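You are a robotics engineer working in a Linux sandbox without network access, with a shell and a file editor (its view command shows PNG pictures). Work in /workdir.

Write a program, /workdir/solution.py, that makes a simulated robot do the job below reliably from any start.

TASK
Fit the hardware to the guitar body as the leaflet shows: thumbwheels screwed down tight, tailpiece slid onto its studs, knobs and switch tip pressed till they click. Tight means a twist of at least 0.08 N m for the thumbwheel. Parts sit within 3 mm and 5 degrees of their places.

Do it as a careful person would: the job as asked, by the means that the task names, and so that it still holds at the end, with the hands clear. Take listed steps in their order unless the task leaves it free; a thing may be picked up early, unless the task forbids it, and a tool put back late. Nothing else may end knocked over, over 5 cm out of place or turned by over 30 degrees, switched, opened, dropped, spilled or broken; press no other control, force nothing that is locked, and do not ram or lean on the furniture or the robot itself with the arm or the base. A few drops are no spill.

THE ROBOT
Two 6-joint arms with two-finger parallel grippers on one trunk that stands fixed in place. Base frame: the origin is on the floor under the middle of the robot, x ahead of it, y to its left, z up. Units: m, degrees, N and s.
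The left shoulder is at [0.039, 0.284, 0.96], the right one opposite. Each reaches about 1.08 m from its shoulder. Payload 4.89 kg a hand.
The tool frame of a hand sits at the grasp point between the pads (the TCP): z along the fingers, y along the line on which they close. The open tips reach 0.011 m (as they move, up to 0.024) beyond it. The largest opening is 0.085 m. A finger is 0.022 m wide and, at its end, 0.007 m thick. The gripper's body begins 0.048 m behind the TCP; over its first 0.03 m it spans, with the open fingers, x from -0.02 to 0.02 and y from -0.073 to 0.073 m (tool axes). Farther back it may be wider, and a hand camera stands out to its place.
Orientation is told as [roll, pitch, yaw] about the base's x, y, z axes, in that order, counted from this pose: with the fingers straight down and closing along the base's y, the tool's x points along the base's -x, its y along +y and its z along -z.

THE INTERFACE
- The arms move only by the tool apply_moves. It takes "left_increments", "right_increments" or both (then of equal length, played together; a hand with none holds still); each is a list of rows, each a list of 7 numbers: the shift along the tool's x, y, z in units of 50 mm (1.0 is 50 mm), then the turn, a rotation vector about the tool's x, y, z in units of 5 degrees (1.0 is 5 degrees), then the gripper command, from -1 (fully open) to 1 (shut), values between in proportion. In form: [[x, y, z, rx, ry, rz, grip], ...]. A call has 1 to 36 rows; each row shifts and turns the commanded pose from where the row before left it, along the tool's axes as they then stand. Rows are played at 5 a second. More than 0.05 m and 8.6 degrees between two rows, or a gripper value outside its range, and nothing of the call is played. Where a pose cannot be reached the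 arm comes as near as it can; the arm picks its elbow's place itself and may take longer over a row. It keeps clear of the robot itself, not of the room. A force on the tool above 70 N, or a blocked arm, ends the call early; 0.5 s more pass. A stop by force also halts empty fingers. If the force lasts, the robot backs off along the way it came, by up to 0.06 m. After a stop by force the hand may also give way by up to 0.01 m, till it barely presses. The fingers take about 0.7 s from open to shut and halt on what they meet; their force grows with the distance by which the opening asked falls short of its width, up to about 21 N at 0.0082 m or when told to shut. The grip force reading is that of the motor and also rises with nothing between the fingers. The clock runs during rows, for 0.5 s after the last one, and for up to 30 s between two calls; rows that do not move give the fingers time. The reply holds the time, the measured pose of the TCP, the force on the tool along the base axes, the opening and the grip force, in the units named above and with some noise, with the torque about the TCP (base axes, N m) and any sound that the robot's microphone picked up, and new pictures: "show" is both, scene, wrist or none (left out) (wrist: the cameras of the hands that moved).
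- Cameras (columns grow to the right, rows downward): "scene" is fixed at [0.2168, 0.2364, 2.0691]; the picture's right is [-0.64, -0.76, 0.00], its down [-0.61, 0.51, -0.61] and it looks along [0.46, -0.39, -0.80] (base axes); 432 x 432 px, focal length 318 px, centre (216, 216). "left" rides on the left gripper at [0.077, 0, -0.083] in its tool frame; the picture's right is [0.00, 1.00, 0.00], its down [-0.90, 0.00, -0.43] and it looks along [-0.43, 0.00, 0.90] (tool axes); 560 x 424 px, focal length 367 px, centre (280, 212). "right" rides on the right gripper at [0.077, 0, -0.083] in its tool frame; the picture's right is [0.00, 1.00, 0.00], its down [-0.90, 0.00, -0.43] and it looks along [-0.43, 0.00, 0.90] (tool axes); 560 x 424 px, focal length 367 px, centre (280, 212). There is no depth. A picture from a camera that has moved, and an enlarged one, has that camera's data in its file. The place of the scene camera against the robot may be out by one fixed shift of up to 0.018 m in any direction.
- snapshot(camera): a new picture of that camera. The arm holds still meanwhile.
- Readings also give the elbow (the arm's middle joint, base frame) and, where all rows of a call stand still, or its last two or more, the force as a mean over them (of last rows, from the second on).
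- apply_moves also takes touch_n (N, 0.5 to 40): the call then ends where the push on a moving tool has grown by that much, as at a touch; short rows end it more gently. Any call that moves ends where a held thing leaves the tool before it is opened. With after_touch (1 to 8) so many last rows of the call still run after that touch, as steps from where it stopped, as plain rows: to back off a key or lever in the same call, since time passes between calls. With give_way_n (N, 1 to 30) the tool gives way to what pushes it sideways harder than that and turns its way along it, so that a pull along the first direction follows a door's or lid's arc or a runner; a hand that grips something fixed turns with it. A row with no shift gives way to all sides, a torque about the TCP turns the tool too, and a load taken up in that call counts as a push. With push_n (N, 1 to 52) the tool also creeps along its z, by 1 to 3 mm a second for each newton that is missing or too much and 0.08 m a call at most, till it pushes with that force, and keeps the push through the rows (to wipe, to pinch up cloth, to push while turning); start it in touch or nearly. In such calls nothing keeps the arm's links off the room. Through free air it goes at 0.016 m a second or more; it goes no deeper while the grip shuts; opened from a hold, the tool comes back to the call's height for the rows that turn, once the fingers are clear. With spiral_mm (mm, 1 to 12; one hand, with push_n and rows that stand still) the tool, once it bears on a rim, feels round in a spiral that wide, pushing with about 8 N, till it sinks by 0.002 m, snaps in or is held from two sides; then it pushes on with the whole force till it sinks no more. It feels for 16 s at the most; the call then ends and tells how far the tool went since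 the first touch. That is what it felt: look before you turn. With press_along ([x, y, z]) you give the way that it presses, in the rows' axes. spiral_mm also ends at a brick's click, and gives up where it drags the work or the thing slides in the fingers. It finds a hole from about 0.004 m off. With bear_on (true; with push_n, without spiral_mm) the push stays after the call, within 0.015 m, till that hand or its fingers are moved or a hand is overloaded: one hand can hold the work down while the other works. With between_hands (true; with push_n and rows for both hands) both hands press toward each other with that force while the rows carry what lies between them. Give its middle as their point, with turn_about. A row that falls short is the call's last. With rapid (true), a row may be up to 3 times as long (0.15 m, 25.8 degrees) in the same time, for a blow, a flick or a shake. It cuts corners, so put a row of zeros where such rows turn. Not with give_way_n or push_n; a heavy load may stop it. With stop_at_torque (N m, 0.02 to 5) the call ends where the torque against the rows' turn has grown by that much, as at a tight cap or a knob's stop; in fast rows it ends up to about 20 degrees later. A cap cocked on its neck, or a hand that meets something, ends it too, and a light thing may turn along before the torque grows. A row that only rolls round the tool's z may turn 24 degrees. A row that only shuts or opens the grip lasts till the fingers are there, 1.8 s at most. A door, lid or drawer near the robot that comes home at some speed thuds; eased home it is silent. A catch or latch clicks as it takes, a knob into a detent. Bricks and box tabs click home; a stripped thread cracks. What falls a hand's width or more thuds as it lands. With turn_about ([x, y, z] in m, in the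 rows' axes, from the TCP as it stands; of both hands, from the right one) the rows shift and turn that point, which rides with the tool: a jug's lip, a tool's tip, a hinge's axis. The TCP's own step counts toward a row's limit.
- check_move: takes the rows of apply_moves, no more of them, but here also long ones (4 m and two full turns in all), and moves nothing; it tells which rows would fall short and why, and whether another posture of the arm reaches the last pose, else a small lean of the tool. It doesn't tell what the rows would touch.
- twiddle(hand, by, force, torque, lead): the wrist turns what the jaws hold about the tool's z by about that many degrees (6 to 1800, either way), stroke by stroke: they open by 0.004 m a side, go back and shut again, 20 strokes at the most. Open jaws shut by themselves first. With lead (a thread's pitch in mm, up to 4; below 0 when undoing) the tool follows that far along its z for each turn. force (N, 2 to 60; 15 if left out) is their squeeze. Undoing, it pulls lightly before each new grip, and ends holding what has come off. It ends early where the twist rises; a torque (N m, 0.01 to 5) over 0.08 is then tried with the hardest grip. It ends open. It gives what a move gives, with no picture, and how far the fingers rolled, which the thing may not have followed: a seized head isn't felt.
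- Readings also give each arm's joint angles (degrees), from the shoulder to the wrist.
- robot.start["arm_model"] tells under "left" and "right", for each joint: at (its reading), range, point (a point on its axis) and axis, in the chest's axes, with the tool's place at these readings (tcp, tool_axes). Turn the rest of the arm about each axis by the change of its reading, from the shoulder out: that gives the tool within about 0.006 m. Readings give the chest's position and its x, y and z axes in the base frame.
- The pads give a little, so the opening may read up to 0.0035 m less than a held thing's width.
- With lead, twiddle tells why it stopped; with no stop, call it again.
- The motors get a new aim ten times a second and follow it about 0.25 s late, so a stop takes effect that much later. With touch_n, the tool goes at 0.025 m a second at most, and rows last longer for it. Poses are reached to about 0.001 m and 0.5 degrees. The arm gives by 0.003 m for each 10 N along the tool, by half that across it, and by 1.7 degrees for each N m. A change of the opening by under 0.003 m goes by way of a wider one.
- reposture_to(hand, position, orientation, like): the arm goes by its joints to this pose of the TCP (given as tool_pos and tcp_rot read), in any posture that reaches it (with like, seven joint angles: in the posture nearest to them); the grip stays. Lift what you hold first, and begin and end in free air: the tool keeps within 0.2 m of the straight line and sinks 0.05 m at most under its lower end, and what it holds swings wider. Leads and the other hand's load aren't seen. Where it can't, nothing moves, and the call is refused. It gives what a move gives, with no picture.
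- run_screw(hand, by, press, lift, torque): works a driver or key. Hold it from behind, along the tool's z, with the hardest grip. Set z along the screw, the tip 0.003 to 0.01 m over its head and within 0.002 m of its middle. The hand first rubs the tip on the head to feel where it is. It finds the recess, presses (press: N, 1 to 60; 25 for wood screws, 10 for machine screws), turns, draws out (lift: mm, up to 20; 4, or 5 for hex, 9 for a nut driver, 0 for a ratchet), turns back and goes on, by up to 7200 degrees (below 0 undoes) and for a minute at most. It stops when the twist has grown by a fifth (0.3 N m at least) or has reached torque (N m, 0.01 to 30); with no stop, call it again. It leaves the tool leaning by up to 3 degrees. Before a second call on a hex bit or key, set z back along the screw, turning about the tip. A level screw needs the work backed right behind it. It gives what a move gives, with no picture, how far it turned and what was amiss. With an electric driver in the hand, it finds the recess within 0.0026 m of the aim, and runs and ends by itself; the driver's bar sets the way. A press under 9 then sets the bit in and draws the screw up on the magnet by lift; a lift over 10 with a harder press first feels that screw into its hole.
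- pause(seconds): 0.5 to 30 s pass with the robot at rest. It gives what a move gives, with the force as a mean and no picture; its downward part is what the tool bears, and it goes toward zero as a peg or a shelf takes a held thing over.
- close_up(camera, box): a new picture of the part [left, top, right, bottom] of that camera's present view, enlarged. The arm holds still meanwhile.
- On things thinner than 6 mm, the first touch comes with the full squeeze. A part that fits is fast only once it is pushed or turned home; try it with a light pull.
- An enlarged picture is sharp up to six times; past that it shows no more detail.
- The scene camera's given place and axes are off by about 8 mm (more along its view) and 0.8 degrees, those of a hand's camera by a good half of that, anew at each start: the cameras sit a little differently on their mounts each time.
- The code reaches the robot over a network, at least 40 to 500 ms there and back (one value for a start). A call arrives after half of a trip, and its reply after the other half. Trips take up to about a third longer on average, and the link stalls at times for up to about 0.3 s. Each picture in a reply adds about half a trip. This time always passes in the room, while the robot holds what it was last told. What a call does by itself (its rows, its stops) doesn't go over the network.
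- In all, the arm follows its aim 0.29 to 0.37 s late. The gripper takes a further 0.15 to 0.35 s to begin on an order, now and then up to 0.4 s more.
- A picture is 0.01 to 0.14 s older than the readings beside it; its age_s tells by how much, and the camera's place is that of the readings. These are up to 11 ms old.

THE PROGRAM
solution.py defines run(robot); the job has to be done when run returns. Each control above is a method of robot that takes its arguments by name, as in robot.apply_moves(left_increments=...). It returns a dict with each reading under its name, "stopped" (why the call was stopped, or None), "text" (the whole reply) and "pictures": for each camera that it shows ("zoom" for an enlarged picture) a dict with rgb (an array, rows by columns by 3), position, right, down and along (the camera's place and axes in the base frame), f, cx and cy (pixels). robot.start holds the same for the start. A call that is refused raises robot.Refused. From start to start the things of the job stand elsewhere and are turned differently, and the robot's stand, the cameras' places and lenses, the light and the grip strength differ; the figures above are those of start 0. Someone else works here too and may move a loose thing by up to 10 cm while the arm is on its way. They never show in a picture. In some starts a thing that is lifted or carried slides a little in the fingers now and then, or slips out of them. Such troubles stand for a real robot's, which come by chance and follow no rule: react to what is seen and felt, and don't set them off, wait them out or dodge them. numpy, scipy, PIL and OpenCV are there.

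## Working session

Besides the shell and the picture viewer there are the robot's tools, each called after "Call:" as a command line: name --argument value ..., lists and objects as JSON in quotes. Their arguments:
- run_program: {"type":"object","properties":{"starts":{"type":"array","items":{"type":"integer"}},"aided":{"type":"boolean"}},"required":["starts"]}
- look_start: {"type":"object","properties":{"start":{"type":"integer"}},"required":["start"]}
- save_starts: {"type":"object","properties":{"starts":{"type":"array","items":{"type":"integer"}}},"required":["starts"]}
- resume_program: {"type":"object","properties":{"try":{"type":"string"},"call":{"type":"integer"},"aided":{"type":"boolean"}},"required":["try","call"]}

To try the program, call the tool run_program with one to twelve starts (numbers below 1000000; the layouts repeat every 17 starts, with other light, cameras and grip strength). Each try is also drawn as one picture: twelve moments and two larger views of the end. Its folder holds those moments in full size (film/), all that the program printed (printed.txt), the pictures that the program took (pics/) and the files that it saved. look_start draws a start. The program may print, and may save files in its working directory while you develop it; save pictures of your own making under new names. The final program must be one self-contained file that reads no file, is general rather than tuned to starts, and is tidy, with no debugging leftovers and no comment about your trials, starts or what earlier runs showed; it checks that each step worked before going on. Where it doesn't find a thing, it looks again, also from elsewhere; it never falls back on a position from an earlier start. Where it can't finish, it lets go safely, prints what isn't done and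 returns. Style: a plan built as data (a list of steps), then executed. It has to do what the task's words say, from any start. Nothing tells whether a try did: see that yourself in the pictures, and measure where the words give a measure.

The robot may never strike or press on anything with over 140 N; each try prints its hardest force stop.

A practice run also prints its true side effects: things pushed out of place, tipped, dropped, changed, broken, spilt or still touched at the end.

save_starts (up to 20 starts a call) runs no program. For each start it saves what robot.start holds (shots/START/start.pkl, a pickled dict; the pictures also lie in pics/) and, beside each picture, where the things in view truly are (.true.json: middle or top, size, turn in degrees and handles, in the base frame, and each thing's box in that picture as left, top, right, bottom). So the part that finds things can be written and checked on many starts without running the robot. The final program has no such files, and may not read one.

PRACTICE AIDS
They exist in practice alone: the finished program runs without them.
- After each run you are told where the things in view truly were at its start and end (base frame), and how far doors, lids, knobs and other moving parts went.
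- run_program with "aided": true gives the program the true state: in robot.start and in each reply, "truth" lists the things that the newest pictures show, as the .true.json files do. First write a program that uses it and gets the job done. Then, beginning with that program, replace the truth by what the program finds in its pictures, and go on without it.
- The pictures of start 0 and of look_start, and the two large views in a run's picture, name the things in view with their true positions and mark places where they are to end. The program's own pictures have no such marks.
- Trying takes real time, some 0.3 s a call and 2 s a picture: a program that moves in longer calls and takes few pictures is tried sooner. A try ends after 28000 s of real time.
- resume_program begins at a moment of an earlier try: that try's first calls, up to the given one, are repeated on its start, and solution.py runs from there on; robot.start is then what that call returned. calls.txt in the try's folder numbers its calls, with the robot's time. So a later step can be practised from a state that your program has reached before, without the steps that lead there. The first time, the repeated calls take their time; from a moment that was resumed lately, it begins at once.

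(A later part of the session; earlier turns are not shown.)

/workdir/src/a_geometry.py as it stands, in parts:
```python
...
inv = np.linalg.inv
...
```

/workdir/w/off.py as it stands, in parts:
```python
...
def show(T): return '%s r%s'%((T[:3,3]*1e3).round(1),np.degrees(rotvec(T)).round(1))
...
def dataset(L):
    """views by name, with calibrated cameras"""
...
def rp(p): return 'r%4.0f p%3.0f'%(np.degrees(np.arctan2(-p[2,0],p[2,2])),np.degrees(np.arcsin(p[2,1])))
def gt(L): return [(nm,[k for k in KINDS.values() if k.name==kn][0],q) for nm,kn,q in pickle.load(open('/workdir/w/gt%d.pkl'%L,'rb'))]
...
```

```bash
cd /workdir; cat src/e_arm.py src/f_plan.py; cat w/m1.py w/t1.py w/dev.py
```

```text
# --------------------------------------------------------------------- arm

DOWN = frame(np.diag([-1.0, 1.0, -1.0]))


def between(start, end, step=0.04, degrees=8.0):
    """Poses along the straight way from one pose to another, without the first."""
    spin, way = rotvec(inv(start) @ end), end[:3, 3] - start[:3, 3]
    count = max(1, int(np.ceil(max(norm(way) / step, np.degrees(norm(spin)) / degrees))))
    return [shift(way * s) @ start @ twist([*spin * s, 0, 0, 0]) for s in np.arange(1, count + 1) / count]


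class Arm:
    """One arm: its readings, its commanded pose (aim), its reach and its camera."""

    WRIST, FOREARM, ASIDE, STRETCH = 0.242, 0.1, 0.134, 0.80

    def __init__(self, robot, side):
        self.robot, self.side, self.sign = robot, side, 1 if side == "left" else -1
        self.base = np.add(robot.start["chest position"], robot.start["arm_model"][side]["point"][0])
        self.camera, self.grip, self.load = Camera(), -1.0, None
        self.read(robot.start)
        self.aim = self.pose

    def read(self, reply):
        side = self.side
        axes = Rotation.from_euler("xyz", reply[side + "_tcp_rot"], degrees=True).as_matrix()
        self.pose = frame(axes, reply[side + "_tool_pos"]) @ DOWN
        self.force, self.torque = np.array(reply[side + "_contact_force"]), np.array(reply[side + "_wrist_torque"])
        self.opening, self.stopped, self.text = reply[side + "_width"], reply["stopped"], reply["text"]

    # Reach.

    def wrist_axes(self, wrist, fingers):
        """The elbow's axis, and the axis from the forearm to the wrist."""
        out = wrist - self.base
        pan = np.arctan2(out[..., 1], out[..., 0]) + self.sign * np.arcsin(
            self.ASIDE / np.maximum(norm(out[..., :2], axis=-1), self.ASIDE))
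        hinge = np.stack([-np.sin(pan), np.cos(pan), 0 * pan], -1)
        return hinge, unit(np.cross(fingers, hinge))

    def posture(self, poses):
        """The forearm's end, the wrist's roll and how near the wrist is to lining up with the elbow."""
        fingers = poses[..., :3, 2]
        wrist = poses[..., :3, 3] - self.WRIST * fingers
        hinge, ahead = self.wrist_axes(wrist, fingers)
        roll = np.arctan2(dot(ahead, poses[..., :3, 1]), -dot(ahead, poses[..., :3, 0]))
        return wrist - self.FOREARM * ahead + self.sign * self.ASIDE * hinge, roll, np.abs(dot(fingers, hinge))

    def reaches(self, poses, spare=0.0):
        forearm, roll, lined_up = self.posture(np.asarray(poses))
        stretch = norm(forearm - self.base, axis=-1)
        return (stretch < self.STRETCH - spare) & (stretch > 0.3) & (np.abs(roll) < np.radians(168)) & (lined_up < 0.87)

    def swing(self, start, end):
        """Poses from start to end that keep the wrist within its reach and its roll."""
        ends = np.array([start, end])
        wrists, rolls = ends[:, :3, 3] - self.WRIST * ends[:, :3, 2], self.posture(ends)[1]
        effort = max(norm(np.diff(wrists, axis=0)) / 0.04, norm(start[:3, 3] - end[:3, 3]) / 0.04,
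                     np.hypot(np.degrees(np.ptp(rolls)), angle(*ends[:, :3, 2])) / 7.5, 1)
        poses = []
        for s in np.linspace(0, 1, int(np.ceil(effort)) + 1)[1:]:
            mix = np.array([1 - s, s])
            fingers, wrist, roll = unit(mix @ ends[:, :3, 2]), mix @ wrists, mix @ rolls
            ahead = self.wrist_axes(wrist, fingers)[1]
            x = -np.cos(roll) * ahead - np.sin(roll) * np.cross(fingers, ahead)
            origin = [*(wrist + self.WRIST * fingers)[:2], mix @ ends[:, 2, 3]]
            poses.append(frame(np.c_[x, np.cross(fingers, x), fingers], origin))
        return poses

    # Motion.

    def play(self, poses, grips=None, **options):
        """Follow the poses, one a row.  Returns why it stopped early, or None."""
        rows = []
        for pose, grip in zip(poses, grips or [self.grip] * len(poses)):
            for step in between(rows[-1][0] if rows else self.aim, pose, 0.048, 8.5):
                move = inv(rows[-1][0] if rows else self.aim) @ step
                rows.append((step, [*move[:3, 3] / 0.05, *np.degrees(rotvec(move)) / 5, grip]))
        for first in range(0, len(rows), 36):
            batch = rows[first:first + 36]
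            increments = [[float(v) for v in row] for _, row in batch]
            self.read(self.robot.apply_moves(**{self.side + "_increments": increments}, **options))
            self.aim, self.grip = batch[-1][0], batch[-1][1][6]
            if self.stopped or "push_n" in options or "out of reach" in self.text:
                self.aim = self.pose
                return self.stopped
        return None

    def line(self, pose, step=0.04, **options):
        return self.play(between(self.aim, pose, step), **options)

    def move(self, way, step=0.04, **options):
        return self.line(shift(way) @ self.aim, step, **options)

    def rest(self, rows=2, **options):
        return self.play([self.aim] * rows, **options)

    def open_to(self, opening):
        self.grip = float(np.clip(1 - 2 * opening / WIDE, -1, 1))
        self.rest(1)

    def photograph(self, target=None, size=0.0):
        """A view from the hand's camera, enlarged to a field of this size round the target."""
        if target is None:
            picture = self.robot.snapshot(camera=self.side)["pictures"][self.side]
        else:
            whole = self.robot.start["pictures"][self.side]
            extent = np.array(whole["rgb"].shape[1::-1])
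            local = apply(inv(self.pose), target) - CAMERA
            scale = whole["f"] / (local @ SIGHT)
            half = extent / 2 * np.clip(size * scale / extent[1], 1 / 6, 1)
            middle = np.array([local[1], local @ np.cross(SIGHT, Y)]) * scale + [whole["cx"], whole["cy"]]
            middle = np.clip(middle, half, extent - half)
            corners = [float(v) for v in (*middle - half, *middle + half)]
            picture = self.robot.close_up(camera=self.side, box=corners)["pictures"]["zoom"]
        return View(picture, self.camera, self.pose, self.opening)


# ------------------------------------------------------------------ relief

class Relief:
    """The height of what stands on the table, on a grid of millimetres."""

    def __init__(self, guitar, things):
        self.guitar, self.corner = guitar, guitar[:2, 3] - (0.5, 0.8)
        self.height = np.full((1000, 1600), guitar[2, 3] + TABLE_Z * MM, np.float32)
        for shape, pose in things:
            self.add(shape, pose)
        self.inner = cv2.erode(self.height, np.ones((3, 3)))
        self.tight = cv2.dilate(self.height, cv2.getStructuringElement(cv2.MORPH_ELLIPSE, (3, 3)))
        self.loose = cv2.dilate(self.height, np.ones((11, 11)))
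        self.wide = cv2.dilate(np.minimum(self.height, np.float32(guitar[2, 3] + 0.03)), np.ones((61, 61)))

    def add(self, shape, pose):
        for corners, planes in zip(shape.solids, shape.planes):
            cells = self.cells(apply(pose, corners))
            window = tuple(slice(c.min(), c.max() + 1) for c in cells)
            x, y = (g * MM + c for g, c in zip(np.ogrid[window], self.corner))
            top, bottom = np.inf, -np.inf
            for a, b, c, d in planes @ inv(pose):
                level = -(a * x + b * y + d) / (c if abs(c) > 1e-6 else 1e-6)
                top, bottom = (np.minimum(top, level), bottom) if c > -1e-6 else (top, np.maximum(bottom, level))
            self.height[window] = np.maximum(self.height[window], np.where(top >= bottom, top, 0))

    def cells(self, points):
        return tuple(np.rint((points[..., k] - self.corner[k]) / MM).astype(int).clip(0, size - 1)
                     for k, size in enumerate(self.height.shape))

    def gap(self, points, layer):
        """How high the lowest of each set of points is over a layer of the relief."""
        return (points[..., 2] - layer[self.cells(points)]).min(-1)

    def admits(self, arm, tools, opening, held, spare=0.0):
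        """Which of the tool poses the arm reaches without touching anything."""
        tools = np.reshape(tools, (-1, 4, 4))
        good = arm.reaches(tools, spare)
        opening, held = round(opening / MM), round(held / MM)
        for points, layer, margin in ((hand_points(opening), self.loose, 7 * MM),
                                      (finger_points(opening, held), self.tight, 1.2 * MM)):
            good[good] = self.gap(apply(tools[good], points), layer) > margin
        forearm = arm.posture(tools[good])[0][:, None] + np.vstack([ring(0.05, -0.04, count=12), [0, 0, -0.065]])
        good[good] = self.gap(forearm, self.loose) > 0.01
        return good


# ------------------------------------------------------------------ grasps

@dataclass
class Grasp:
    """The tool's pose in a part's frame, the width held, and how poor a hold it is."""
    tool: np.ndarray
    width: float
    cost: float = 0.0


def sides(kind, up):
    """The pairs (closing line, upward direction), in its frame, by which a part lying so can be held."""
    axis = np.abs(up).argmax()
    top = np.eye(3)[axis] * np.sign(up[axis])
    if not kind.round:
        return [(sign * np.eye(3)[k], top) for k in (0, 2) if k != axis for sign in (1, -1)]
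    if axis == 2:
        return [(turn(Z, yaw)[:3, 0], top) for yaw in ANY_YAW]
    top = unit(up * [1, 1, 0])
    return [(sign * np.cross(top, Z), top) for sign in (1, -1)]


@lru_cache(None)
def pad_places(length, height, lying):
    """Where the fingertip may lie on a side of that half length and half height:
    (lean, along, up, cost).  A round part touches the pad along a line."""
    places = []
    if lying:
        bites, offsets = np.arange(3, 9.1, 1.5), np.arange(-8, 9, 2)
    else:
        bites = np.unique(np.minimum([4, 5.5, 7, 8.5, 10, 13], 2 * height / MM - 1.5))
        offsets = [o for o in (0, -8, 8, -14, 14, -20, 20, -28, 28) if abs(o) <= max(length / MM - 10, 0)]
    for lean in (0, 8, -8, 16, -16, 24, -24, 32, -32, 40, -40, 45, -45, 50, -50):
        pad = apply(turn(Y, 180 - lean), PAD)[:, ::2]
        inner = in_pad(PAD[:, 0], PAD[:, 2], 1.2 * MM)
        for bite, offset in product(np.multiply(bites, MM), np.multiply(offsets, MM)):
            rise = height - bite - pad[:, 1].min()
            level = inner & (np.abs(pad[:, 1] + rise) <= height + 0.3 * MM)
            if not level.any():
                continue
            along = offset - pad[level, 0].mean()
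            touch = pad[level & (np.abs(pad[:, 0] + along) <= length + 0.3 * MM)]
            if len(touch) > 3 and norm(touch.std(0)) > 0.9 * MM:
                cost = (lean / 30) ** 2 + 5 * MM / bite + 2 * MM / norm(touch.std(0)) + abs(offset) / 0.02
                places.append((lean, along, rise, cost))
    return places


def grasps(kind, up):
    """The ways to hold a part that lies with that direction of its frame upward, best first."""
    found = []
    for closing, top in sides(kind, up):
        along = np.cross(closing, top)
        length, height, width = (np.abs(v) @ kind.half for v in (along, top, closing))
        if kind.round:
            length, height, width = abs(along[2]) * kind.half[2], abs(top[2]) * kind.half[2], kind.half[0]
        for lean, x, z, cost in pad_places(round(length, 5), round(height, 5), kind.round and height < MM):
            tool = frame(np.c_[along, closing, top]) @ shift(x, 0, z) @ turn(Y, 180 - lean)
            found.append(Grasp(tool @ shift(-tip_depth(2 * width) * Z), 2 * width, cost))
    return sorted(found, key=lambda grasp: grasp.cost)
def travel(arm,relief,goal):
    pts=np.vstack([finger_points(round(arm.opening/MM),round(arm.opening/MM))[::7],hand_points(round(arm.opening/MM))]+([] if arm.load is None else [arm.load]))
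    path=np.array([arm.aim]+arm.swing(arm.aim,goal))
    lift=np.maximum(0.015-relief.gap(apply(path,pts),relief.wide),0)
    lift=np.maximum(lift,np.maximum(np.r_[lift[1:],0],np.r_[0,lift[:-1]])*(np.arange(len(lift))%(len(lift)-1)>0))
    path[:,2,3]+=lift
    return arm.play(list(path[0 if lift[0]>0 else 1:])+[goal,goal])
def viewpoints(arm,relief,target,distance,leans=(0,15,30)):
    away=unit((target-arm.base)*[1,1,0]); out=[]
    for lean,yaw in product(leans,range(0,360,15)):
        R=turn(np.cross(away,Z),lean)@turn(Z,yaw)@DOWN
        out.append(shift(target)@R@shift(-CAMERA-distance*SIGHT))
    out=np.array(out); return out[relief.admits(arm,out,WIDE,WIDE)&(relief.gap(apply(out,finger_points(85,85)[::7]),relief.wide)>.012)]
def look(arm,relief,target,size,seen,tilt=28,distance=.2,leans=(0,15,30)):
    T=viewpoints(arm,relief,target,distance,leans); d=T[:,:3,:3]@SIGHT
    cost=np.abs(angle(d,-Z)-tilt)/10+np.abs(arm.posture(T)[1]-arm.posture(arm.aim)[1])*.6+angle(T[:,:3,2],arm.aim[:3,2])/100
    for v in seen: cost+=np.maximum(45-angle(d,target-v.eye),0)/6
    if arm.load is None: arm.grip=-1.
    travel(arm,relief,T[cost.argmin()]); return arm.photograph(target if size else None,size)
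def run(robot):
    A={s:Arm(robot,s) for s in('left','right')}; TR=robot.start['truth']; print({k:v for k,v in _os.environ.items() if 'THREAD' in k},cv2.getNumThreads())
    w=max([t for t in TR if t['name']=='thumbwheel'],key=lambda t:t['centre'][1])['centre']
    g=shift(w[0]+.18,w[1]+.213,.796)@turn(Z,-90); g0=g
    things={}
    for i,t in enumerate(TR):
        k={'pickup':PICKUP,'bridge':BRIDGE,'tailpiece':TAILPIECE,'knob':KNOB,'tip':TIP,'thumbwheel':WHEEL}.get(t['name'].split()[-1])
        if k: things[t['name']+('2' if t['name'] in things else '')]=[k,shift(t['centre'])@turn(Z,t['yaw'])]
    def relief(but=None): return Relief(g,[(s,g) for s in(FITTINGS,BODY,BOARD,LEAFLET)]+[(k.shape,p) for n,(k,p) in things.items() if n!=but])
    R=relief(); park=lambda a:travel(a,relief(),shift(.5,.42*a.sign,1.0)@DOWN)
    V=[]
    for s in('right','left'):
        park(A['left' if s=='right' else 'right']); a=A[s]; seen=[]
        for tilt in(5,50,45,35,30): seen.append(look(a,R,apply(g,np.array([-.06,0,0])),0,seen,tilt,.2,(0,15,30,45)))
        g=fit(seen,FITTINGS,g,(3,3,2,2,1,1,.5,.3,.3),[2,3,4,5],calibrate=True); a.camera.calibrated=True; V+=seen; print(s,_show(inv(g0)@g),agreement(seen,FITTINGS,g))
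    g=fit(V,FITTINGS,g,(.5,.3,.3),[2,3,4,5],calibrate=True); print(_show(inv(g0)@g))
    last=[A['left']]
    def use(a):
        if last[0] is not a: park(last[0])
        last[0]=a
    def measure(a,n,free=FREE):
        k,p=things[n]; seen=[]; R=relief()
        for i in range(2): seen.append(look(a,R,p[:3,3],2.4*k.radius+.015,seen))
        oth=[(FITTINGS,g),(BODY,g)]
        p=fit(seen,k.shape,p,(2,2,1,.5,.3),free,others=oth); things[n][1]=p; _note(n,'in guitar',_show(inv(g)@p),'tilt',angle(p[:3,2],Z).round(1),'score',agreement(seen,k.shape,p,others=oth)); return p
    def bring(s,n,x,y,z,off=(0,0),above=.03,gap=.006):
        a=A[s]; use(a); k=things[n][0]; p=measure(a,n,[2,3,4,5]); R=relief(n)
        Q=np.array([g@shift(x*MM,y*MM,z*MM+k.half[2])@turn(Z,yaw) for yaw in k.yaws])
        for G in grasps(k,p[2,:3]):
            if R.admits(a,p@G.tool,G.width+2*gap,G.width)[0]:
                T=Q@G.tool; ok=R.admits(a,T,G.width+.006,G.width,.005)&a.reaches(shift(0,0,.04)@T)
                if ok.any(): break
        else: raise Trouble('no grasp')
        T=T[ok]; i=np.abs(a.posture(T)[1]).argmin(); Qs=Q[ok][i]; _note(n,'grasp',_show(G.tool),G.cost,'lean',angle(G.tool[:3,2],-Z))
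        T=p@G.tool; a.open_to(G.width+2*gap); travel(a,relief(),shift(0,0,.04)@T); a.photograph(p[:3,3],2.4*k.radius+.015)
        a.line(shift(0,0,.015)@T); a.line(T,touch_n=4); a.rest(); a.open_to(0); a.rest()
        H=inv(a.pose)@p; H[1,3]=0; a.load=apply(H,k.shape.corners); a.move(.03*Z)
        R=relief(n); travel(a,R,shift(off[0]*MM,off[1]*MM,above)@Qs@inv(H))
        v=a.photograph(apply(a.pose,H[:3,3]),2.4*k.radius+.015)
        q=fit([v],k.shape,a.pose@H,(1,1,.5,.3),SLIDE,a.pose[:3,:3]); _note('in hand change',((inv(a.pose)@q-H)[:3,3]*1e3).round(2),np.degrees(rotvec(inv(a.pose)@q@inv(H))).round(1),agreement([v],k.shape,q))
        def rel(t): _note(t,_show(inv(Qs)@a.pose@H),'world',((a.pose@H-Qs)[:3,3]*1e3).round(1))
        return a,k,Qs,H,G,rel
    def spiral(a,F,mm,d=-Z): return a.rest(3,push_n=F,spiral_mm=mm,press_along=[float(x) for x in a.aim[:3,:3].T@d])
    def release(a,n,Q,G):
        a.open_to(G.width+.007); a.load=None; a.move(.04*Z); things[n][1]=Q; measure(a,n)
    TEST(locals())
def TEST(L):
    globals().update(L)
    for n,x,off in(('silver pickup',-48,(2,-1.5)),('black pickup',0,(0,0))):
        a,k,Q,H,G,rel=bring('left',n,x,0,-14,off)
        a.move(-.032*Z,touch_n=3); a.rest(); rel('touch')
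        if off[0]: spiral(a,12,5); rel('spiral')
        a.move(-.016*Z,touch_n=8); a.rest(); rel('down'); release(a,n,Q,G)
    for n,(x,y),z,off in(('dome knob',POTS[0],3.5,(1.5,1.5)),('dome knob2',POTS[1],3.5,(0,0)),('switch tip',SWITCH,7.5,(1.5,-1.5))):
        a,k,Q,H,G,rel=bring('right',n,x,y,z,off)
        a.move(-.03*Z,touch_n=3); a.rest(); rel('touch')
        if off[0]: spiral(a,10,4); rel('spiral')
        for i in range(7):
            a.move(-.0015*Z); a.rest(); rel('press')
            if a.force[2]>30: break
        release(a,n,Q,G)
    n='tailpiece'; a,k,Q,H,G,rel=bring('right',n,-160,0,2,(0,22))
    a.move(-.036*Z,touch_n=6); a.rest(); rel('touch'); a.photograph(Q[:3,3],.13)
    a.move((.002-a.force[2]*.0001)*Z); a.rest(); rel('lifted')
    a.move(-.024*Y,touch_n=5); a.rest(); rel('slid'); a.photograph(Q[:3,3],.13)
    for i in range(4):
        a.move(-.001*Y); a.rest(); rel('press')
    release(a,n,Q,G)


# ---- development hooks
import pickle as _pk, time as _tm, os as _os, sys as _sys
np.set_printoptions(precision=2,suppress=True,linewidth=200)
_PICS=[]; _N=[0]
class _Spy:
    def __init__(s,robot): s._r=robot; s.start=robot.start; s.Refused=robot.Refused; s.last=dict(robot.start); s.log=open('spy.txt','w')
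    def __getattr__(s,name):
        f=getattr(s._r,name)
        def call(**kw):
            r=f(**kw); _N[0]+=1
            if 'left_tool_pos' in r: s.last=r
            if 'truth' in r: s.truth=r['truth']
            who=_sys._getframe(1); names=[]
            while who and len(names)<5: names.append(who.f_code.co_name); who=who.f_back
            line='#%d %s %s '%(_N[0],r.get('clock'),'<'.join(names[1:4]))
            if name=='apply_moves':
                for side in('left','right'):
                    if side+'_increments' in kw:
                        line+='%s n%d %s %s F%s T%s w%.1f '%(side[0],len(kw[side+'_increments']),(np.array(r[side+'_tool_pos'])*1e3).round(1),r[side+'_tcp_rot'],r[side+'_contact_force'],r[side+'_wrist_torque'],r[side+'_width']*1e3)
                line+=str({k:(np.round(v,3).tolist() if k!='give' else v) for k,v in kw.items() if 'incre' not in k} or '')
                line+=' | '+' / '.join(l for l in r['text'].split('\n') if not (l.startswith(('left_','right_','clock','chest')) or 'joints allow' in l))
            else: line+=name+' '+str(kw.get('camera',''))
            for cam,p in r.get('pictures',{}).items():
                side=kw.get('camera',cam); d=dict(p,side=side,call=_N[0],name='<'.join(names[1:4]),truth=r.get('truth'))
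                if side!='scene': d.update({k:s.last[side+'_'+k] for k in('tool_pos','tcp_rot','width')})
                d['rgb']=cv2.imencode('.png',d['rgb'])[1]; _PICS.append(d); line+=' pic%d'%(len(_PICS)-1)
            s.log.write(line+'\n'); s.log.flush()
            return r
        return call
def _note(*a):
    _SPY.log.write('    >> '+' '.join(str(x) for x in a)+'\n'); _SPY.log.flush()
def _show(T): return '%s r%s'%((T[:3,3]*1e3).round(1),np.degrees(rotvec(T)).round(1))
_run=run
def run(robot):
    global _SPY
    _SPY=_Spy(robot); t0=_tm.time(); c0=_tm.process_time()
    try: _run(_SPY)
    finally:
        _pk.dump(_PICS,open('pics.pkl','wb')); print('real %.0f cpu %.0f sim %s pics %d'%(_tm.time()-t0,_tm.process_time()-c0,_SPY.last['clock'],len(_PICS)))
```

```bash
cd /workdir; cat w/off.py w/q5.py w/q8.py w/data.py; ls; ls tries | tail -30; cat tries/013_start6/spy.txt 2>/dev/null | cut -c1-260 | sed -n 30,80p
```

```text
import sys,os,time,pickle,glob
os.environ['OPENBLAS_NUM_THREADS']='1'
for f in sorted(glob.glob('/workdir/src/*.py')): exec(compile(open(f).read(),f,'exec'))
np.set_printoptions(precision=2,suppress=True,linewidth=200)
cv2.setNumThreads(1)
from data import load,truths
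from sheet import sheet
def show(T): return '%s r%s'%((T[:3,3]*1e3).round(1),np.degrees(rotvec(T)).round(1))
def gtrue(L):
    w=max([t for t in truths(L) if t['name']=='thumbwheel'],key=lambda t:t['centre'][1])['centre']
    return shift(round(w[0]+.18,3),round(w[1]+.213,3),.796)@turn(Z,-90)
def oldview(p,cam): return View(p,cam,frame(p['R'],p['p']),p['w'])
_C={}
def dataset(L):
    """views by name, with calibrated cameras"""
    o=load(L); g=gtrue(L); f='/workdir/w/cal%d.pkl'%L
    if os.path.exists(f): cams={s:Camera(m,True) for s,m in pickle.load(open(f,'rb')).items()}
    else:
        cams={s:Camera() for s in('left','right')}
        V=[oldview(p,cams[p['side']]) for p in o if p['name']=='cal']
        fit(V,FITTINGS,g,(3,3,2,2,1,1,.5,.3,.3),[],calibrate=True)
        for c in cams.values(): c.calibrated=True
        pickle.dump({s:c.mount for s,c in cams.items()},open(f,'wb'))
    return g,o,cams
def draw(v,items,im=None,col=(0,255,0)):
    im=v.rgb.copy() if im is None else im
    for shape,pose in items:
        i=shape.visible(apply(inv(pose),v.eye))
        for x,y in v.project(apply(pose,shape.points[i])).round().astype(int):
            if 0<=x<im.shape[1] and 0<=y<im.shape[0]: im[y,x]=col
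    return im
KINDS={'pickup':PICKUP,'bridge':BRIDGE,'tailpiece':TAILPIECE,'knob':KNOB,'tip':TIP,'thumbwheel':WHEEL}
def trueparts(L): return [(t['name'],KINDS[t['name'].split()[-1]],np.array(t['centre']),t) for t in truths(L) if t['name'].split()[-1] in KINDS]
def evid(views,shape,pose,blur=.4,others=()):
    met=total=0
    for view in views:
        e=Edges(view,shape,pose,3*blur*MM,others)
        if e.found: met+=e.matches(0,blur*MM)[0].max(1)@e.weight; total+=e.weight.sum()
    return met/max(total,1e-9),(met-.3*total)/len(views)
def zooms(o,cams,name,c):
    V=[oldview(p,cams[p['side']]) for p in o if p['name']==name]
    return [v for v in V if norm(v.project(c)-[280,212])<90]
def rp(p): return 'r%4.0f p%3.0f'%(np.degrees(np.arctan2(-p[2,0],p[2,2])),np.degrees(np.arcsin(p[2,1])))
def gt(L): return [(nm,[k for k in KINDS.values() if k.name==kn][0],q) for nm,kn,q in pickle.load(open('/workdir/w/gt%d.pkl'%L,'rb'))]
def err(k,p,q):
    a=angle(p[:3,2],q[:3,2])
    if not k.round: a=min(np.degrees(norm(rotvec(inv(p)@q@turn(Z,y)))) for y in k.yaws)
    if k is WHEEL: a=min(a,180-a)
    return norm(p[:3,3]-q[:3,3])*1e3,a
from off import *
ims=[]
for L in range(17):
    g,o,cams=dataset(L); V=[oldview(p,cams[p['side']]) for p in o if p['name']=='over']; t=time.time()
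    known=[(s,g) for s in(FITTINGS,BODY,BOARD)]
    R=Relief(g,known[1:]); TP=trueparts(L); line=[]
    F=sites(V,g,R,known)
    for ps,scs,long in zip(F,sites.scores,(1,0)):
        s=''; got=set()
        for p,sc in zip(ps,scs):
            d=[(norm((c-p[:3,3])[:2]),nm,kk,i) for i,(nm,kk,c,_) in enumerate(TP)]; d,nm,kk,i=min(d,key=lambda x:x[0])
            if kk.round!=long and d<.02: s+=' %d*%d'%(sc*100,d*1e3); got.add(i)
            elif d>.055: s+=' %d'%(sc*100)
        line.append(s+str([nm for i,(nm,kk,c,_) in enumerate(TP) if kk.round!=long and i not in got] or ''))
    print(L,' | '.join(line),'%.1f'%(time.time()-t),flush=True)
    if L in(0,9,10,15): ims.append(np.dstack([(sites.busy.T*255).astype(np.uint8)]*3))
sheet(ims,2,'v.png',1.5)
from off import *
T=[]; A={}
for L in range(int(sys.argv[1]),17,2):
    g,o,cams=dataset(L); oth=[(s,g) for s in(BODY,BOARD)]; R=Relief(g,oth); rng=np.random.default_rng(L+int(sys.argv[2])); out=[]
    for nm,k,G in gt(L):
        c=G[:3,3]; W=zooms(o,cams,nm,c)
        if len(W)<2: continue
        d=unit(rng.normal(size=3)*[1,1,0])*(.006 if k.round else .012); p=shift(c+d)@turn(Z,np.degrees(np.arctan2(-G[0,1],G[1,1]))+rng.uniform(-10,10))
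        p[2,3]=R.height[R.cells(p[:3,3])]+.011
        t=time.time(); q,e,m=best_pose(W,k,rough_poses(W,k,p,R),oth); T.append(time.time()-t)
        d,a=err(k,q,G); A.setdefault(k.name,[]).append((agreement(W,k.shape,q,oth),e,m))
        if d>2.2 or a>5 or m<.15: print(L,nm,'d%.1f a%.0f'%(d,a),'e %.0f true %.0f margin %.2f'%(e,evidence(W,k.shape,G,oth),m),rp(G),rp(q),flush=True)
print(np.mean(T),len(T))
for k,v in A.items(): print(k,np.min(v,0),np.median(v,0))
import pickle,glob
def load(L):
    d=[g for g in glob.glob('/workdir/runs/0*_start%d'%(17+L)) if g.split('/')[-1][:3] in('009','010','011')][0]
    return pickle.load(open(d+'/pics.pkl','rb'))
import numpy as np,json
def truths(L):
    """union of all truth lists of a layout (later ones win)"""
    T=[]
    lists=[json.load(open(f)) for f in glob.glob('/workdir/shots/%d/pics/*.true.json'%L)]
    lists=[l if isinstance(l,list) else l.get('things',l) for l in lists]
    for l in lists+[p['truth'] for p in load(L)]:
        for t in l:
            if 'centre' not in t: continue
            T=[u for u in T if not(u['name']==t['name'] and (t['name'] not in('dome knob','thumbwheel') or np.linalg.norm(np.subtract(u['centre'],t['centre']))<.02))]+[t]
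    return T
pics
runs
shots
solution.py
src
start0
wls: cannot access 'tries': No such file or directory
```

View /workdir/start0/pics/000_scene.png

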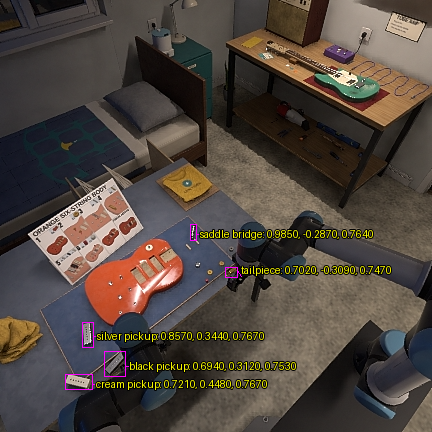

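```bash
cd /workdir; ls runs; cat runs/013_start6/spy.txt | cut -c1-300 | sed -n 24,62p; cat runs/013_start6/printed.txt | tail -30
```

```text
002_start1
003_start0
004_start0
005_start6
006_start9
007_start9
008_start9
009_start17
009_start18
009_start19
009_start20
010_start21
010_start22
010_start23
010_start24
010_start25
010_start26
010_start27
011_start28
011_start29
011_start30
011_start31
011_start32
011_start33
012_start6
013_start6
#24 None look<measure<bring close_up left pic10
#25 61.9 travel<look<measure l n10 [786.8 419.1 865. ] [0.2, 0.1, 164.8] F[0.1, -0.8, -0.3] T[-0.01, 0.0, 0.03] w85.3  | 
#26 None look<measure<bring close_up left pic11
    >> silver pickup in guitar [-413.8  -57.9  -29.3] r[  0.    0.  -61.5] tilt 0.0 score 0.4488569927166072
    >> silver pickup grasp [ 0.   0.  26.6] r[127.3 127.3  -0. ] 0.8301062805341124 lean 0.0
#27 64.7 rest<open_to<bring l n1 [786.8 419.1 865.1] [0.2, 0.2, 164.8] F[0.0, -0.9, -0.4] T[0.01, 0.01, 0.0] w41.3  | 
#28 67.3 travel<bring<TEST l n9 [777.7 421.8 833.3] [-0.1, 0.1, 118.3] F[1.1, 0.2, 0.2] T[0.0, -0.02, -0.02] w41.3  | 
#29 None bring<TEST<run close_up left pic12
#30 68.7 line<bring<TEST l n1 [778.7 422.3 808.8] [-0.1, 0.1, 118.4] F[0.5, -0.1, 0.0] T[0.0, 0.0, -0.04] w41.3  | 
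#31 70.2 line<bring<TEST l n1 [778.6 422.3 793.9] [-0.1, 0.1, 118.4] F[0.3, 0.3, -1.1] T[-0.02, -0.02, -0.02] w41.3 {'touch_n': 4} | 
#32 71.4 rest<bring<TEST l n2 [778.6 422.3 794.1] [-0.1, 0.1, 118.4] F[1.6, -0.7, -0.1] T[-0.01, 0.0, 0.0] w41.3  | 
#33 72.9 rest<open_to<bring l n1 [778.5 422.2 794.1] [-0.1, 0.1, 118.3] F[-0.5, -0.6, 0.5] T[-0.04, 0.03, 0.03] w29.9  | 
#34 74.1 rest<bring<TEST l n2 [778.5 422.2 794.1] [-0.1, 0.1, 118.4] F[-0.4, 0.3, 0.9] T[-0.01, 0.03, -0.03] w29.9  | 
#35 75.2 line<move<bring l n1 [778.  422.4 823.9] [-0.1, 0.1, 118.4] F[0.4, 0.1, -0.8] T[-0.03, 0.03, 0.0] w29.9  | 
#36 81.7 travel<bring<TEST l n28 [837.6  53.9 853.1] [-0.3, -0.2, -0.1] F[-0.7, -0.2, -0.7] T[-0.01, -0.02, 0.0] w29.9  | 
#37 None bring<TEST<run close_up left pic13
    >> in hand change [-1.06 -0.    0.71] [ 0.  -0.2  0. ] 0.5069537194363841
#38 83.8 line<move<TEST l n1 [837.7  54.2 835.9] [-0.2, -0.3, -0.1] F[0.0, 0.3, 1.0] T[0.05, -0.02, -0.05] w29.9 {'touch_n': 3} | stopped in row 1 (left hand): the force on the tool changed by as much as was asked; the commanded pose now lies on the row's line, as far along as the tool got
#39 85.1 rest<TEST<run l n2 [837.8  54.2 835.9] [-0.2, -0.2, -0.1] F[-0.4, 0.9, 0.5] T[0.0, -0.03, -0.01] w29.9  | 
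    >> touch [-1.7 -2.8 13.5] r[-0.3  0.1  0. ] world [ 2.8 -1.7 13.5]
#40 91.7 rest<spiral<TEST l n3 [835.   56.2 821.7] [0.1, 0.0, 0.1] F[1.0, 0.7, 0.5] T[-0.03, 0.0, 0.01] w29.9 {'push_n': 12, 'spiral_mm': 5, 'press_along': [0.005, 0.003, 1.0]} | the left tool went since the first touch: [-0.0028, 0.0019, -0.0142] / stopped in row 3 (left hand): it sank and bears ag
    >> spiral [ 0.4  0.1 -0.7] r[-0.1 -0.2  0.2] world [-0.1  0.4 -0.7]
#41 93.0 line<move<TEST l n1 [835.   56.2 821.7] [0.1, 0.0, 0.1] F[-0.1, -0.1, 0.7] T[0.0, -0.04, -0.02] w29.9 {'touch_n': 8} | stopped in row 1 (left hand): the force on the tool changed by as much as was asked; the commanded pose now lies on the row's line, as far along as the tool got
#42 94.2 rest<TEST<run l n2 [835.   56.2 821.7] [0.1, 0.0, 0.1] F[0.7, 0.4, 0.7] T[0.01, -0.01, -0.02] w29.9  | 
    >> down [ 0.4  0.1 -0.7] r[-0.1 -0.2  0.2] world [-0.1  0.4 -0.7]
#43 95.7 rest<open_to<release l n1 [835.   56.2 821.7] [0.1, 0.0, 0.1] F[-1.0, 0.6, -0.7] T[0.0, -0.02, 0.02] w36.4  | 
#44 96.9 line<move<release l n2 [834.7  56.4 861.5] [0.1, 0.0, 0.1] F[-1.3, -0.7, 0.5] T[0.03, -0.02, 0.0] w36.4  | 
#45 99.2 travel<look<measure l n3 [825.8  55.9 892.6] [0.1, -0.2, 0.1] F[-0.3, 0.1, -0.8] T[0.02, 0.0, 0.02] w85.2  | 
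#46 None look<measure<release close_up left pic14
#47 104.1 travel<look<measure l n19 [839.7  63.6 892.2] [-0.1, -0.2, -119.8] F[0.3, 0.4, -0.3] T[-0.02, 0.04, 0.0] w85.2  | 
#48 None look<measure<release close_up left pic15
    >> silver pickup in guitar [-49.4   0.3  -0.4] r[  8.4   0.6 179.4] tilt 5.4 score 0.4725332823369263
#49 108.4 travel<look<measure l n15 [634.9 500.8 848.3] [15.0, 1.8, -89.7] F[-0.1, -0.5, 0.1] T[0.02, 0.01, 0.0] w85.2  | 
#50 None look<measure<bring close_up left pic16
#51 114.2 travel<look<measure l n23 [656.  487.2 851. ] [0.0, 0.0, 59.9] F[0.5, -0.1, -0.3] T[0.0, -0.01, -0.05] w85.2  | 
#52 None look<measure<bring close_up left pic17
    >> black pickup in guitar [-486.9 -174.9  -42.9] r[  0.    0.  -21.6] tilt 0.0 score 0.5220333091544074
    >> black pickup grasp [ 0.   0.  26.6] r[127.3 127.3  -0. ] 0.8301062805341124 lean 0.0
#53 116.5 rest<open_to<bring l n1 [656.  487.2 851. ] [0.0, -0.1, 59.9] F[-0.1, 0.4, 0.2] T[-0.02, -0.02, -0.02] w41.3  | 
{'OPENBLAS_NUM_THREADS': '1', 'OMP_NUM_THREADS': '1'} 2
right [ 0.1  0.1 -0.4] r[ 0.   0.  -0.1] 0.46689695365414324
left [ 0.2 -0.3  0.1] r[ 0.   0.  -0.3] 0.41780648186511005
[ 0.2 -0.1 -0. ] r[ 0.   0.  -0.2]
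real 439 cpu 9 sim 405.5 pics 48
```

```bash
cd /workdir; grep -n "dome knob grasp" -A 26 runs/013_start6/spy.txt | cut -c1-330 | head -34; grep -n "tailpiece grasp" -A 32 runs/013_start6/spy.txt | cut -c1-250 | tail -24; cd w; python -c "
from off import *
for L in (0,3,6):
    g,o,cams=dataset(L); print(L,show(g))
    for nm,k,p in gt(L): print('  ',nm,show(inv(g)@p),rp(p))
"
```

```text
93:    >> dome knob grasp [ 0.   0.  20.7] r[127.3 127.3  -0. ] 0.9624674794270768 lean 0.0
94-#79 169.5 rest<open_to<bring r n1 [ 654.8 -162.3  859.8] [0.2, 0.0, 165.1] F[-0.3, -0.2, -0.8] T[-0.03, 0.02, -0.02] w33.7  | 
95-#80 176.2 travel<bring<TEST r n29 [ 646.5 -159.6  824.5] [0.0, 0.1, -32.4] F[-0.1, -0.2, -0.4] T[0.0, -0.01, 0.01] w33.7  | 
96-#81 None bring<TEST<run close_up right pic24
97-#82 177.6 line<bring<TEST r n1 [ 646.4 -160.1  799.3] [0.0, 0.1, -32.4] F[-0.2, 1.2, 0.7] T[0.04, -0.03, -0.01] w33.7  | 
98-#83 179.0 line<bring<TEST r n1 [ 646.4 -159.9  784.3] [0.0, 0.1, -32.3] F[0.3, 0.5, -0.7] T[0.04, 0.0, -0.01] w33.7 {'touch_n': 4} | 
99-#84 180.3 rest<bring<TEST r n2 [ 646.4 -159.9  784.3] [0.0, 0.1, -32.3] F[0.0, 0.6, -0.2] T[0.02, -0.01, -0.02] w33.7  | 
100-#85 181.8 rest<open_to<bring r n1 [ 646.4 -159.9  784.5] [0.0, 0.1, -32.3] F[0.3, -0.1, 0.5] T[-0.03, 0.01, 0.0] w20.9  | 
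101-#86 183.0 rest<bring<TEST r n2 [ 646.4 -159.9  784.5] [0.0, 0.1, -32.3] F[-0.1, -0.2, 0.0] T[0.02, -0.02, 0.0] w20.9  | 
102-#87 184.1 line<move<bring r n1 [ 645.5 -160.5  814.2] [0.0, 0.1, -32.3] F[0.2, -0.1, -0.3] T[-0.02, -0.01, 0.04] w20.9  | 
103-#88 187.2 travel<bring<TEST r n11 [732.5 137.6 860. ] [0.1, 0.0, 29.8] F[0.0, -0.4, -0.2] T[0.02, 0.01, -0.02] w20.9  | 
104-#89 None bring<TEST<run close_up right pic25
105-    >> in hand change [-0.5  -0.    0.44] [ 0.   0.4 -0. ] 0.5191011737896956
106-#90 189.4 line<move<TEST r n1 [732.5 137.5 840. ] [0.1, 0.0, 29.8] F[-0.5, -0.1, -0.3] T[-0.01, -0.03, 0.0] w20.9 {'touch_n': 3} | stopped in row 1 (right hand): the force on the tool changed by as much as was asked; the commanded pose now lies on the row's line, as far along as the tool got
107-#91 190.7 rest<TEST<run r n2 [732.6 137.6 840.8] [0.1, 0.0, 29.8] F[0.8, -0.9, -0.9] T[0.0, -0.01, 0.03] w20.9  | 
108-    >> touch [ 1.  -2.9 10.7] r[-0.1 -0.1 -0.1] world [ 2.   2.3 10.7]
109-#92 193.7 rest<spiral<TEST r n3 [732.2 136.3 833.8] [-0.1, 0.3, 29.8] F[-0.5, -1.1, 0.7] T[0.06, -0.03, 0.03] w20.9 {'push_n': 10, 'spiral_mm': 4, 'press_along': [0.0, -0.002, 1.0]} | the right tool went since the first touch: [-0.0006, -0.0011, -0.0059] / stopped in row 3 (right hand): it sank and bears again, or is held fr
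110-    >> spiral [ 0.  -1.8  3.7] r[ 0.2  0.1 -0.1] world [1.5 0.9 3.7]
111-#93 194.7 line<move<TEST r n1 [732.2 136.3 833.9] [-0.1, 0.3, 29.8] F[-0.7, -0.6, 2.9] T[-0.02, -0.02, -0.02] w20.9  | 
112-#94 196.0 rest<TEST<run r n2 [732.2 136.3 833.8] [-0.1, 0.3, 29.8] F[-0.7, -0.7, 1.6] T[-0.01, -0.01, -0.02] w20.9  | 
113-    >> press [ 0.  -1.8  3.7] r[ 0.2  0.1 -0.1] world [1.5 0.9 3.7]
114-#95 197.0 line<move<TEST r n1 [732.2 136.3 833.7] [-0.1, 0.2, 29.8] F[-0.5, -0.5, 6.7] T[-0.02, 0.05, -0.01] w20.9  | 
115-#96 198.3 rest<TEST<run r n2 [732.2 136.2 833.5] [-0.1, 0.2, 29.8] F[-1.2, -1.4, 6.0] T[-0.01, -0.01, 0.02] w20.9  | 
116-    >> press [-0.1 -1.8  3.4] r[ 0.1  0.1 -0.1] world [1.6 0.8 3.4]
117-#97 199.3 line<move<TEST r n1 [732.2 136.2 833.4] [-0.1, 0.2, 29.8] F[-1.5, -1.0, 7.4] T[-0.03, -0.01, -0.02] w20.9  | 
118-#98 200.6 rest<TEST<run r n2 [732.2 136.3 832.9] [-0.1, 0.2, 29.8] F[-2.4, -2.2, 6.6] T[-0.03, 0.0, 0.0] w20.9  | 
119-    >> press [ 0.  -1.8  2.8] r[ 0.1  0.1 -0.1] world [1.6 0.9 2.8]
253-#200 368.9 line<move<bring r n1 [ 759.3 -322.   810.5] [-0.2, 24.2, 87.5] F[0.3, -0.5, -1.0] T[0.02, -0.06, 0.0] w18.1  | 
254-#201 372.9 travel<bring<TEST r n15 [830.7 190.8 854.6] [-0.2, 24.4, 179.5] F[0.3, -0.2, -0.9] T[0.0, 0.0, -0.02] w18.1  | 
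255-#202 None bring<TEST<run close_up right pic43
256-    >> in hand change [-0.52  0.    1.01] [ 0.  -2.1 -0. ] 0.5594939408315719
257-#203 375.8 line<move<TEST r n1 [831.  190.4 822.7] [-0.1, 24.4, 179.5] F[-0.6, 1.1, 1.0] T[0.02, 0.02, -0.05] w18.1 {'touch_n': 6} | stopped in row 1 (right hand): the force on the tool changed by as much as was asked; the commanded pose now lies
258-#204 377.0 rest<TEST<run r n2 [831.  190.4 822.7] [-0.1, 24.4, 179.5] F[0.5, 0.3, -0.3] T[-0.01, 0.0, -0.01] w18.1  | 
259-    >> touch [-22.6   2.1  -1.4] r[ 0.2 -0.1 -0.2] world [ 2.1 22.6 -1.4]
260-#205 None TEST<run<run close_up right pic44
261-#206 378.4 line<move<TEST r n1 [830.7 190.1 824.3] [-0.1, 24.3, 179.5] F[0.7, 0.6, -0.7] T[0.0, 0.01, -0.03] w18.1  | 
262-#207 379.6 rest<TEST<run r n2 [830.7 190.2 824.4] [-0.1, 24.4, 179.5] F[-0.3, -0.7, 0.1] T[0.0, 0.0, -0.01] w18.1  | 
263-    >> lifted [-22.4   1.8   0.3] r[ 0.2 -0.1 -0.2] world [ 1.8 22.4  0.3]
264-#208 381.4 line<move<TEST r n1 [829.6 167.6 823.9] [-0.4, 24.2, 179.7] F[-2.4, 4.1, -0.5] T[0.07, 0.04, 0.1] w18.1 {'touch_n': 5} | 
265-#209 382.7 rest<TEST<run r n2 [829.6 167.5 823.9] [-0.4, 24.2, 179.7] F[-2.4, 4.4, -1.7] T[0.04, -0.01, 0.1] w18.1  | 
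266-    >> slid [ 0.2  0.7 -0.2] r[0.  0.2 0.2] world [ 0.7 -0.2 -0.2]
267-#210 None TEST<run<run close_up right pic45
268-#211 384.0 line<move<TEST r n1 [829.6 167.5 823.9] [-0.5, 24.2, 179.6] F[-2.1, 6.5, -2.8] T[0.11, 0.08, 0.07] w18.1  | 
269-#212 385.3 rest<TEST<run r n2 [829.6 167.5 824. ] [-0.5, 24.2, 179.6] F[-1.6, 6.5, -2.6] T[0.15, 0.07, 0.09] w18.1  | 
270-    >> press [ 0.2  0.7 -0.1] r[0.  0.3 0.1] world [ 0.7 -0.2 -0.1]
271-#213 386.3 line<move<TEST r n1 [829.5 167.4 824. ] [-0.6, 24.3, 179.6] F[1.8, 9.2, -2.9] T[0.18, 0.05, 0.06] w18.1  | 
272-#214 387.6 rest<TEST<run r n2 [829.4 167.4 824.1] [-0.6, 24.3, 179.6] F[1.8, 8.3, -2.3] T[0.17, 0.0, 0.1] w18.1  | 
273-    >> press [ 0.3  0.5 -0. ] r[0.1 0.4 0.1] world [ 0.5 -0.3 -0. ]
274-#215 388.6 line<move<TEST r n1 [829.4 167.2 824.2] [-0.9, 24.4, 179.5] F[2.6, 13.7, -2.3] T[0.21, -0.02, 0.09] w18.1  | 
275-#216 389.9 rest<TEST<run r n2 [829.2 167.2 824.2] [-0.8, 24.4, 179.5] F[2.2, 12.3, -1.2] T[0.24, -0.02, 0.09] w18.1  | 
276-    >> press [0.4 0.3 0.1] r[0.2 0.5 0.1] world [ 0.3 -0.4  0.1]
0 [935.   8. 796.] r[  0.   0. -90.]
   thumbwheel [ 212.7 -179.4  -27.3] r[0.  0.  0.2] r  -0 p  0
   switch tip [ 176.7 -201.6  -30.5] r[  0.    0.  -61.9] r  -0 p  0
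   thumbwheel [ 282.1 -179.4  -29. ] r[0.  0.  0.5] r  -0 p  0
   cream pickup [-440.1 -213.8  -28. ] r[  -0.    -0.  -141.8] r  -0 p  0
   black pickup [-304.3 -240.5  -42.5] r[  0.    0.  -77.6] r  -0 p  0
   silver pickup [-336.3  -77.4  -29.1] r[  0.    0.  -22.1] r  -0 p  0
   saddle bridge [295.1  49.9 -33.3] r[-31.1  13.2 130.9] r  27 p -0
   tailpiece [ 317.  -232.9  -47.7] r[ 0.   0.  85.8] r  -0 p  0
   dome knob [ 376.6 -143.5  -45.9] r[  -4.2 -178.5   -1. ] r-178 p  1
   dome knob [ 193.8 -113.8  -32.7] r[  -0.    -0.  -113.3] r  -0 p  0
3 [835.   8. 796.] r[  0.   0. -90.]
   switch tip [ 305.9 -253.   -45.2] r[  -0.    -0.  -135.9] r  -0 p  0
   cream pickup [-366.1 -214.   -28.1] r[  0.    0.  144.5] r  -0 p  0
   black pickup [-468.4 -106.5  -34.3] r[-14.2  -8.2 139.8] r   8 p-10
   silver pickup [-349.2  -50.2  -27.9] r[  0.    0.  -21.8] r  -0 p  0
   saddle bridge [242.   51.9 -36.9] r[  -0.    -0.  -139.2] r  -0 p  0
   tailpiece [  47.6 -246.3  -49.3] r[-125.1  127.7    1.5] r 178 p -0
   thumbwheel [ 214.  -180.2  -30.4] r[ 0.   0.  -0.1] r  -0 p  0
   thumbwheel [ 283.6 -180.2  -29.6] r[ 0.   0.  -0.2] r  -0 p  0
   dome knob [ 344.9 -242.3  -46.7] r[ 0.   0.  45.4] r  -0 p  0
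   dome knob [ 367.3 -184.   -45.8] r[ 3.5 88.8 -4.6] r  89 p -1
6 [835.   8. 796.] r[  0.   0. -90.]
   cream pickup [-191.1 -202.2  -27.6] r[  0.    0.  117.9] r  -0 p  0
   black pickup [-487.2 -173.9  -42.8] r[  0.    0.  -21.5] r  -0 p  0
   silver pickup [-414.   -56.7  -29.3] r[  0.    0.  -61.6] r  -0 p  0
   saddle bridge [185.9   4.9 -37.6] r[  -0.    -0.  -178.9] r  -0 p  0
   tailpiece [335.9 -76.2 -34.1] r[ -0.   -0.  -92.1] r  -0 p  0
   thumbwheel [ 213.6 -180.   -29.5] r[0.  0.  0.8] r  -0 p  0
   thumbwheel [ 283.1 -180.   -28.9] r[0.  0.  0.4] r  -0 p  0
   dome knob [ 168.7 -190.   -33.2] r[  0.    0.  147.4] r  -0 p  0
   dome knob [  22.5 -180.   -33.2] r[  0.    0.  178.2] r  -0 p  0
   switch tip [330.7 -16.1 -33.2] r[ 0.   0.  19.9] r  -0 p  0
```

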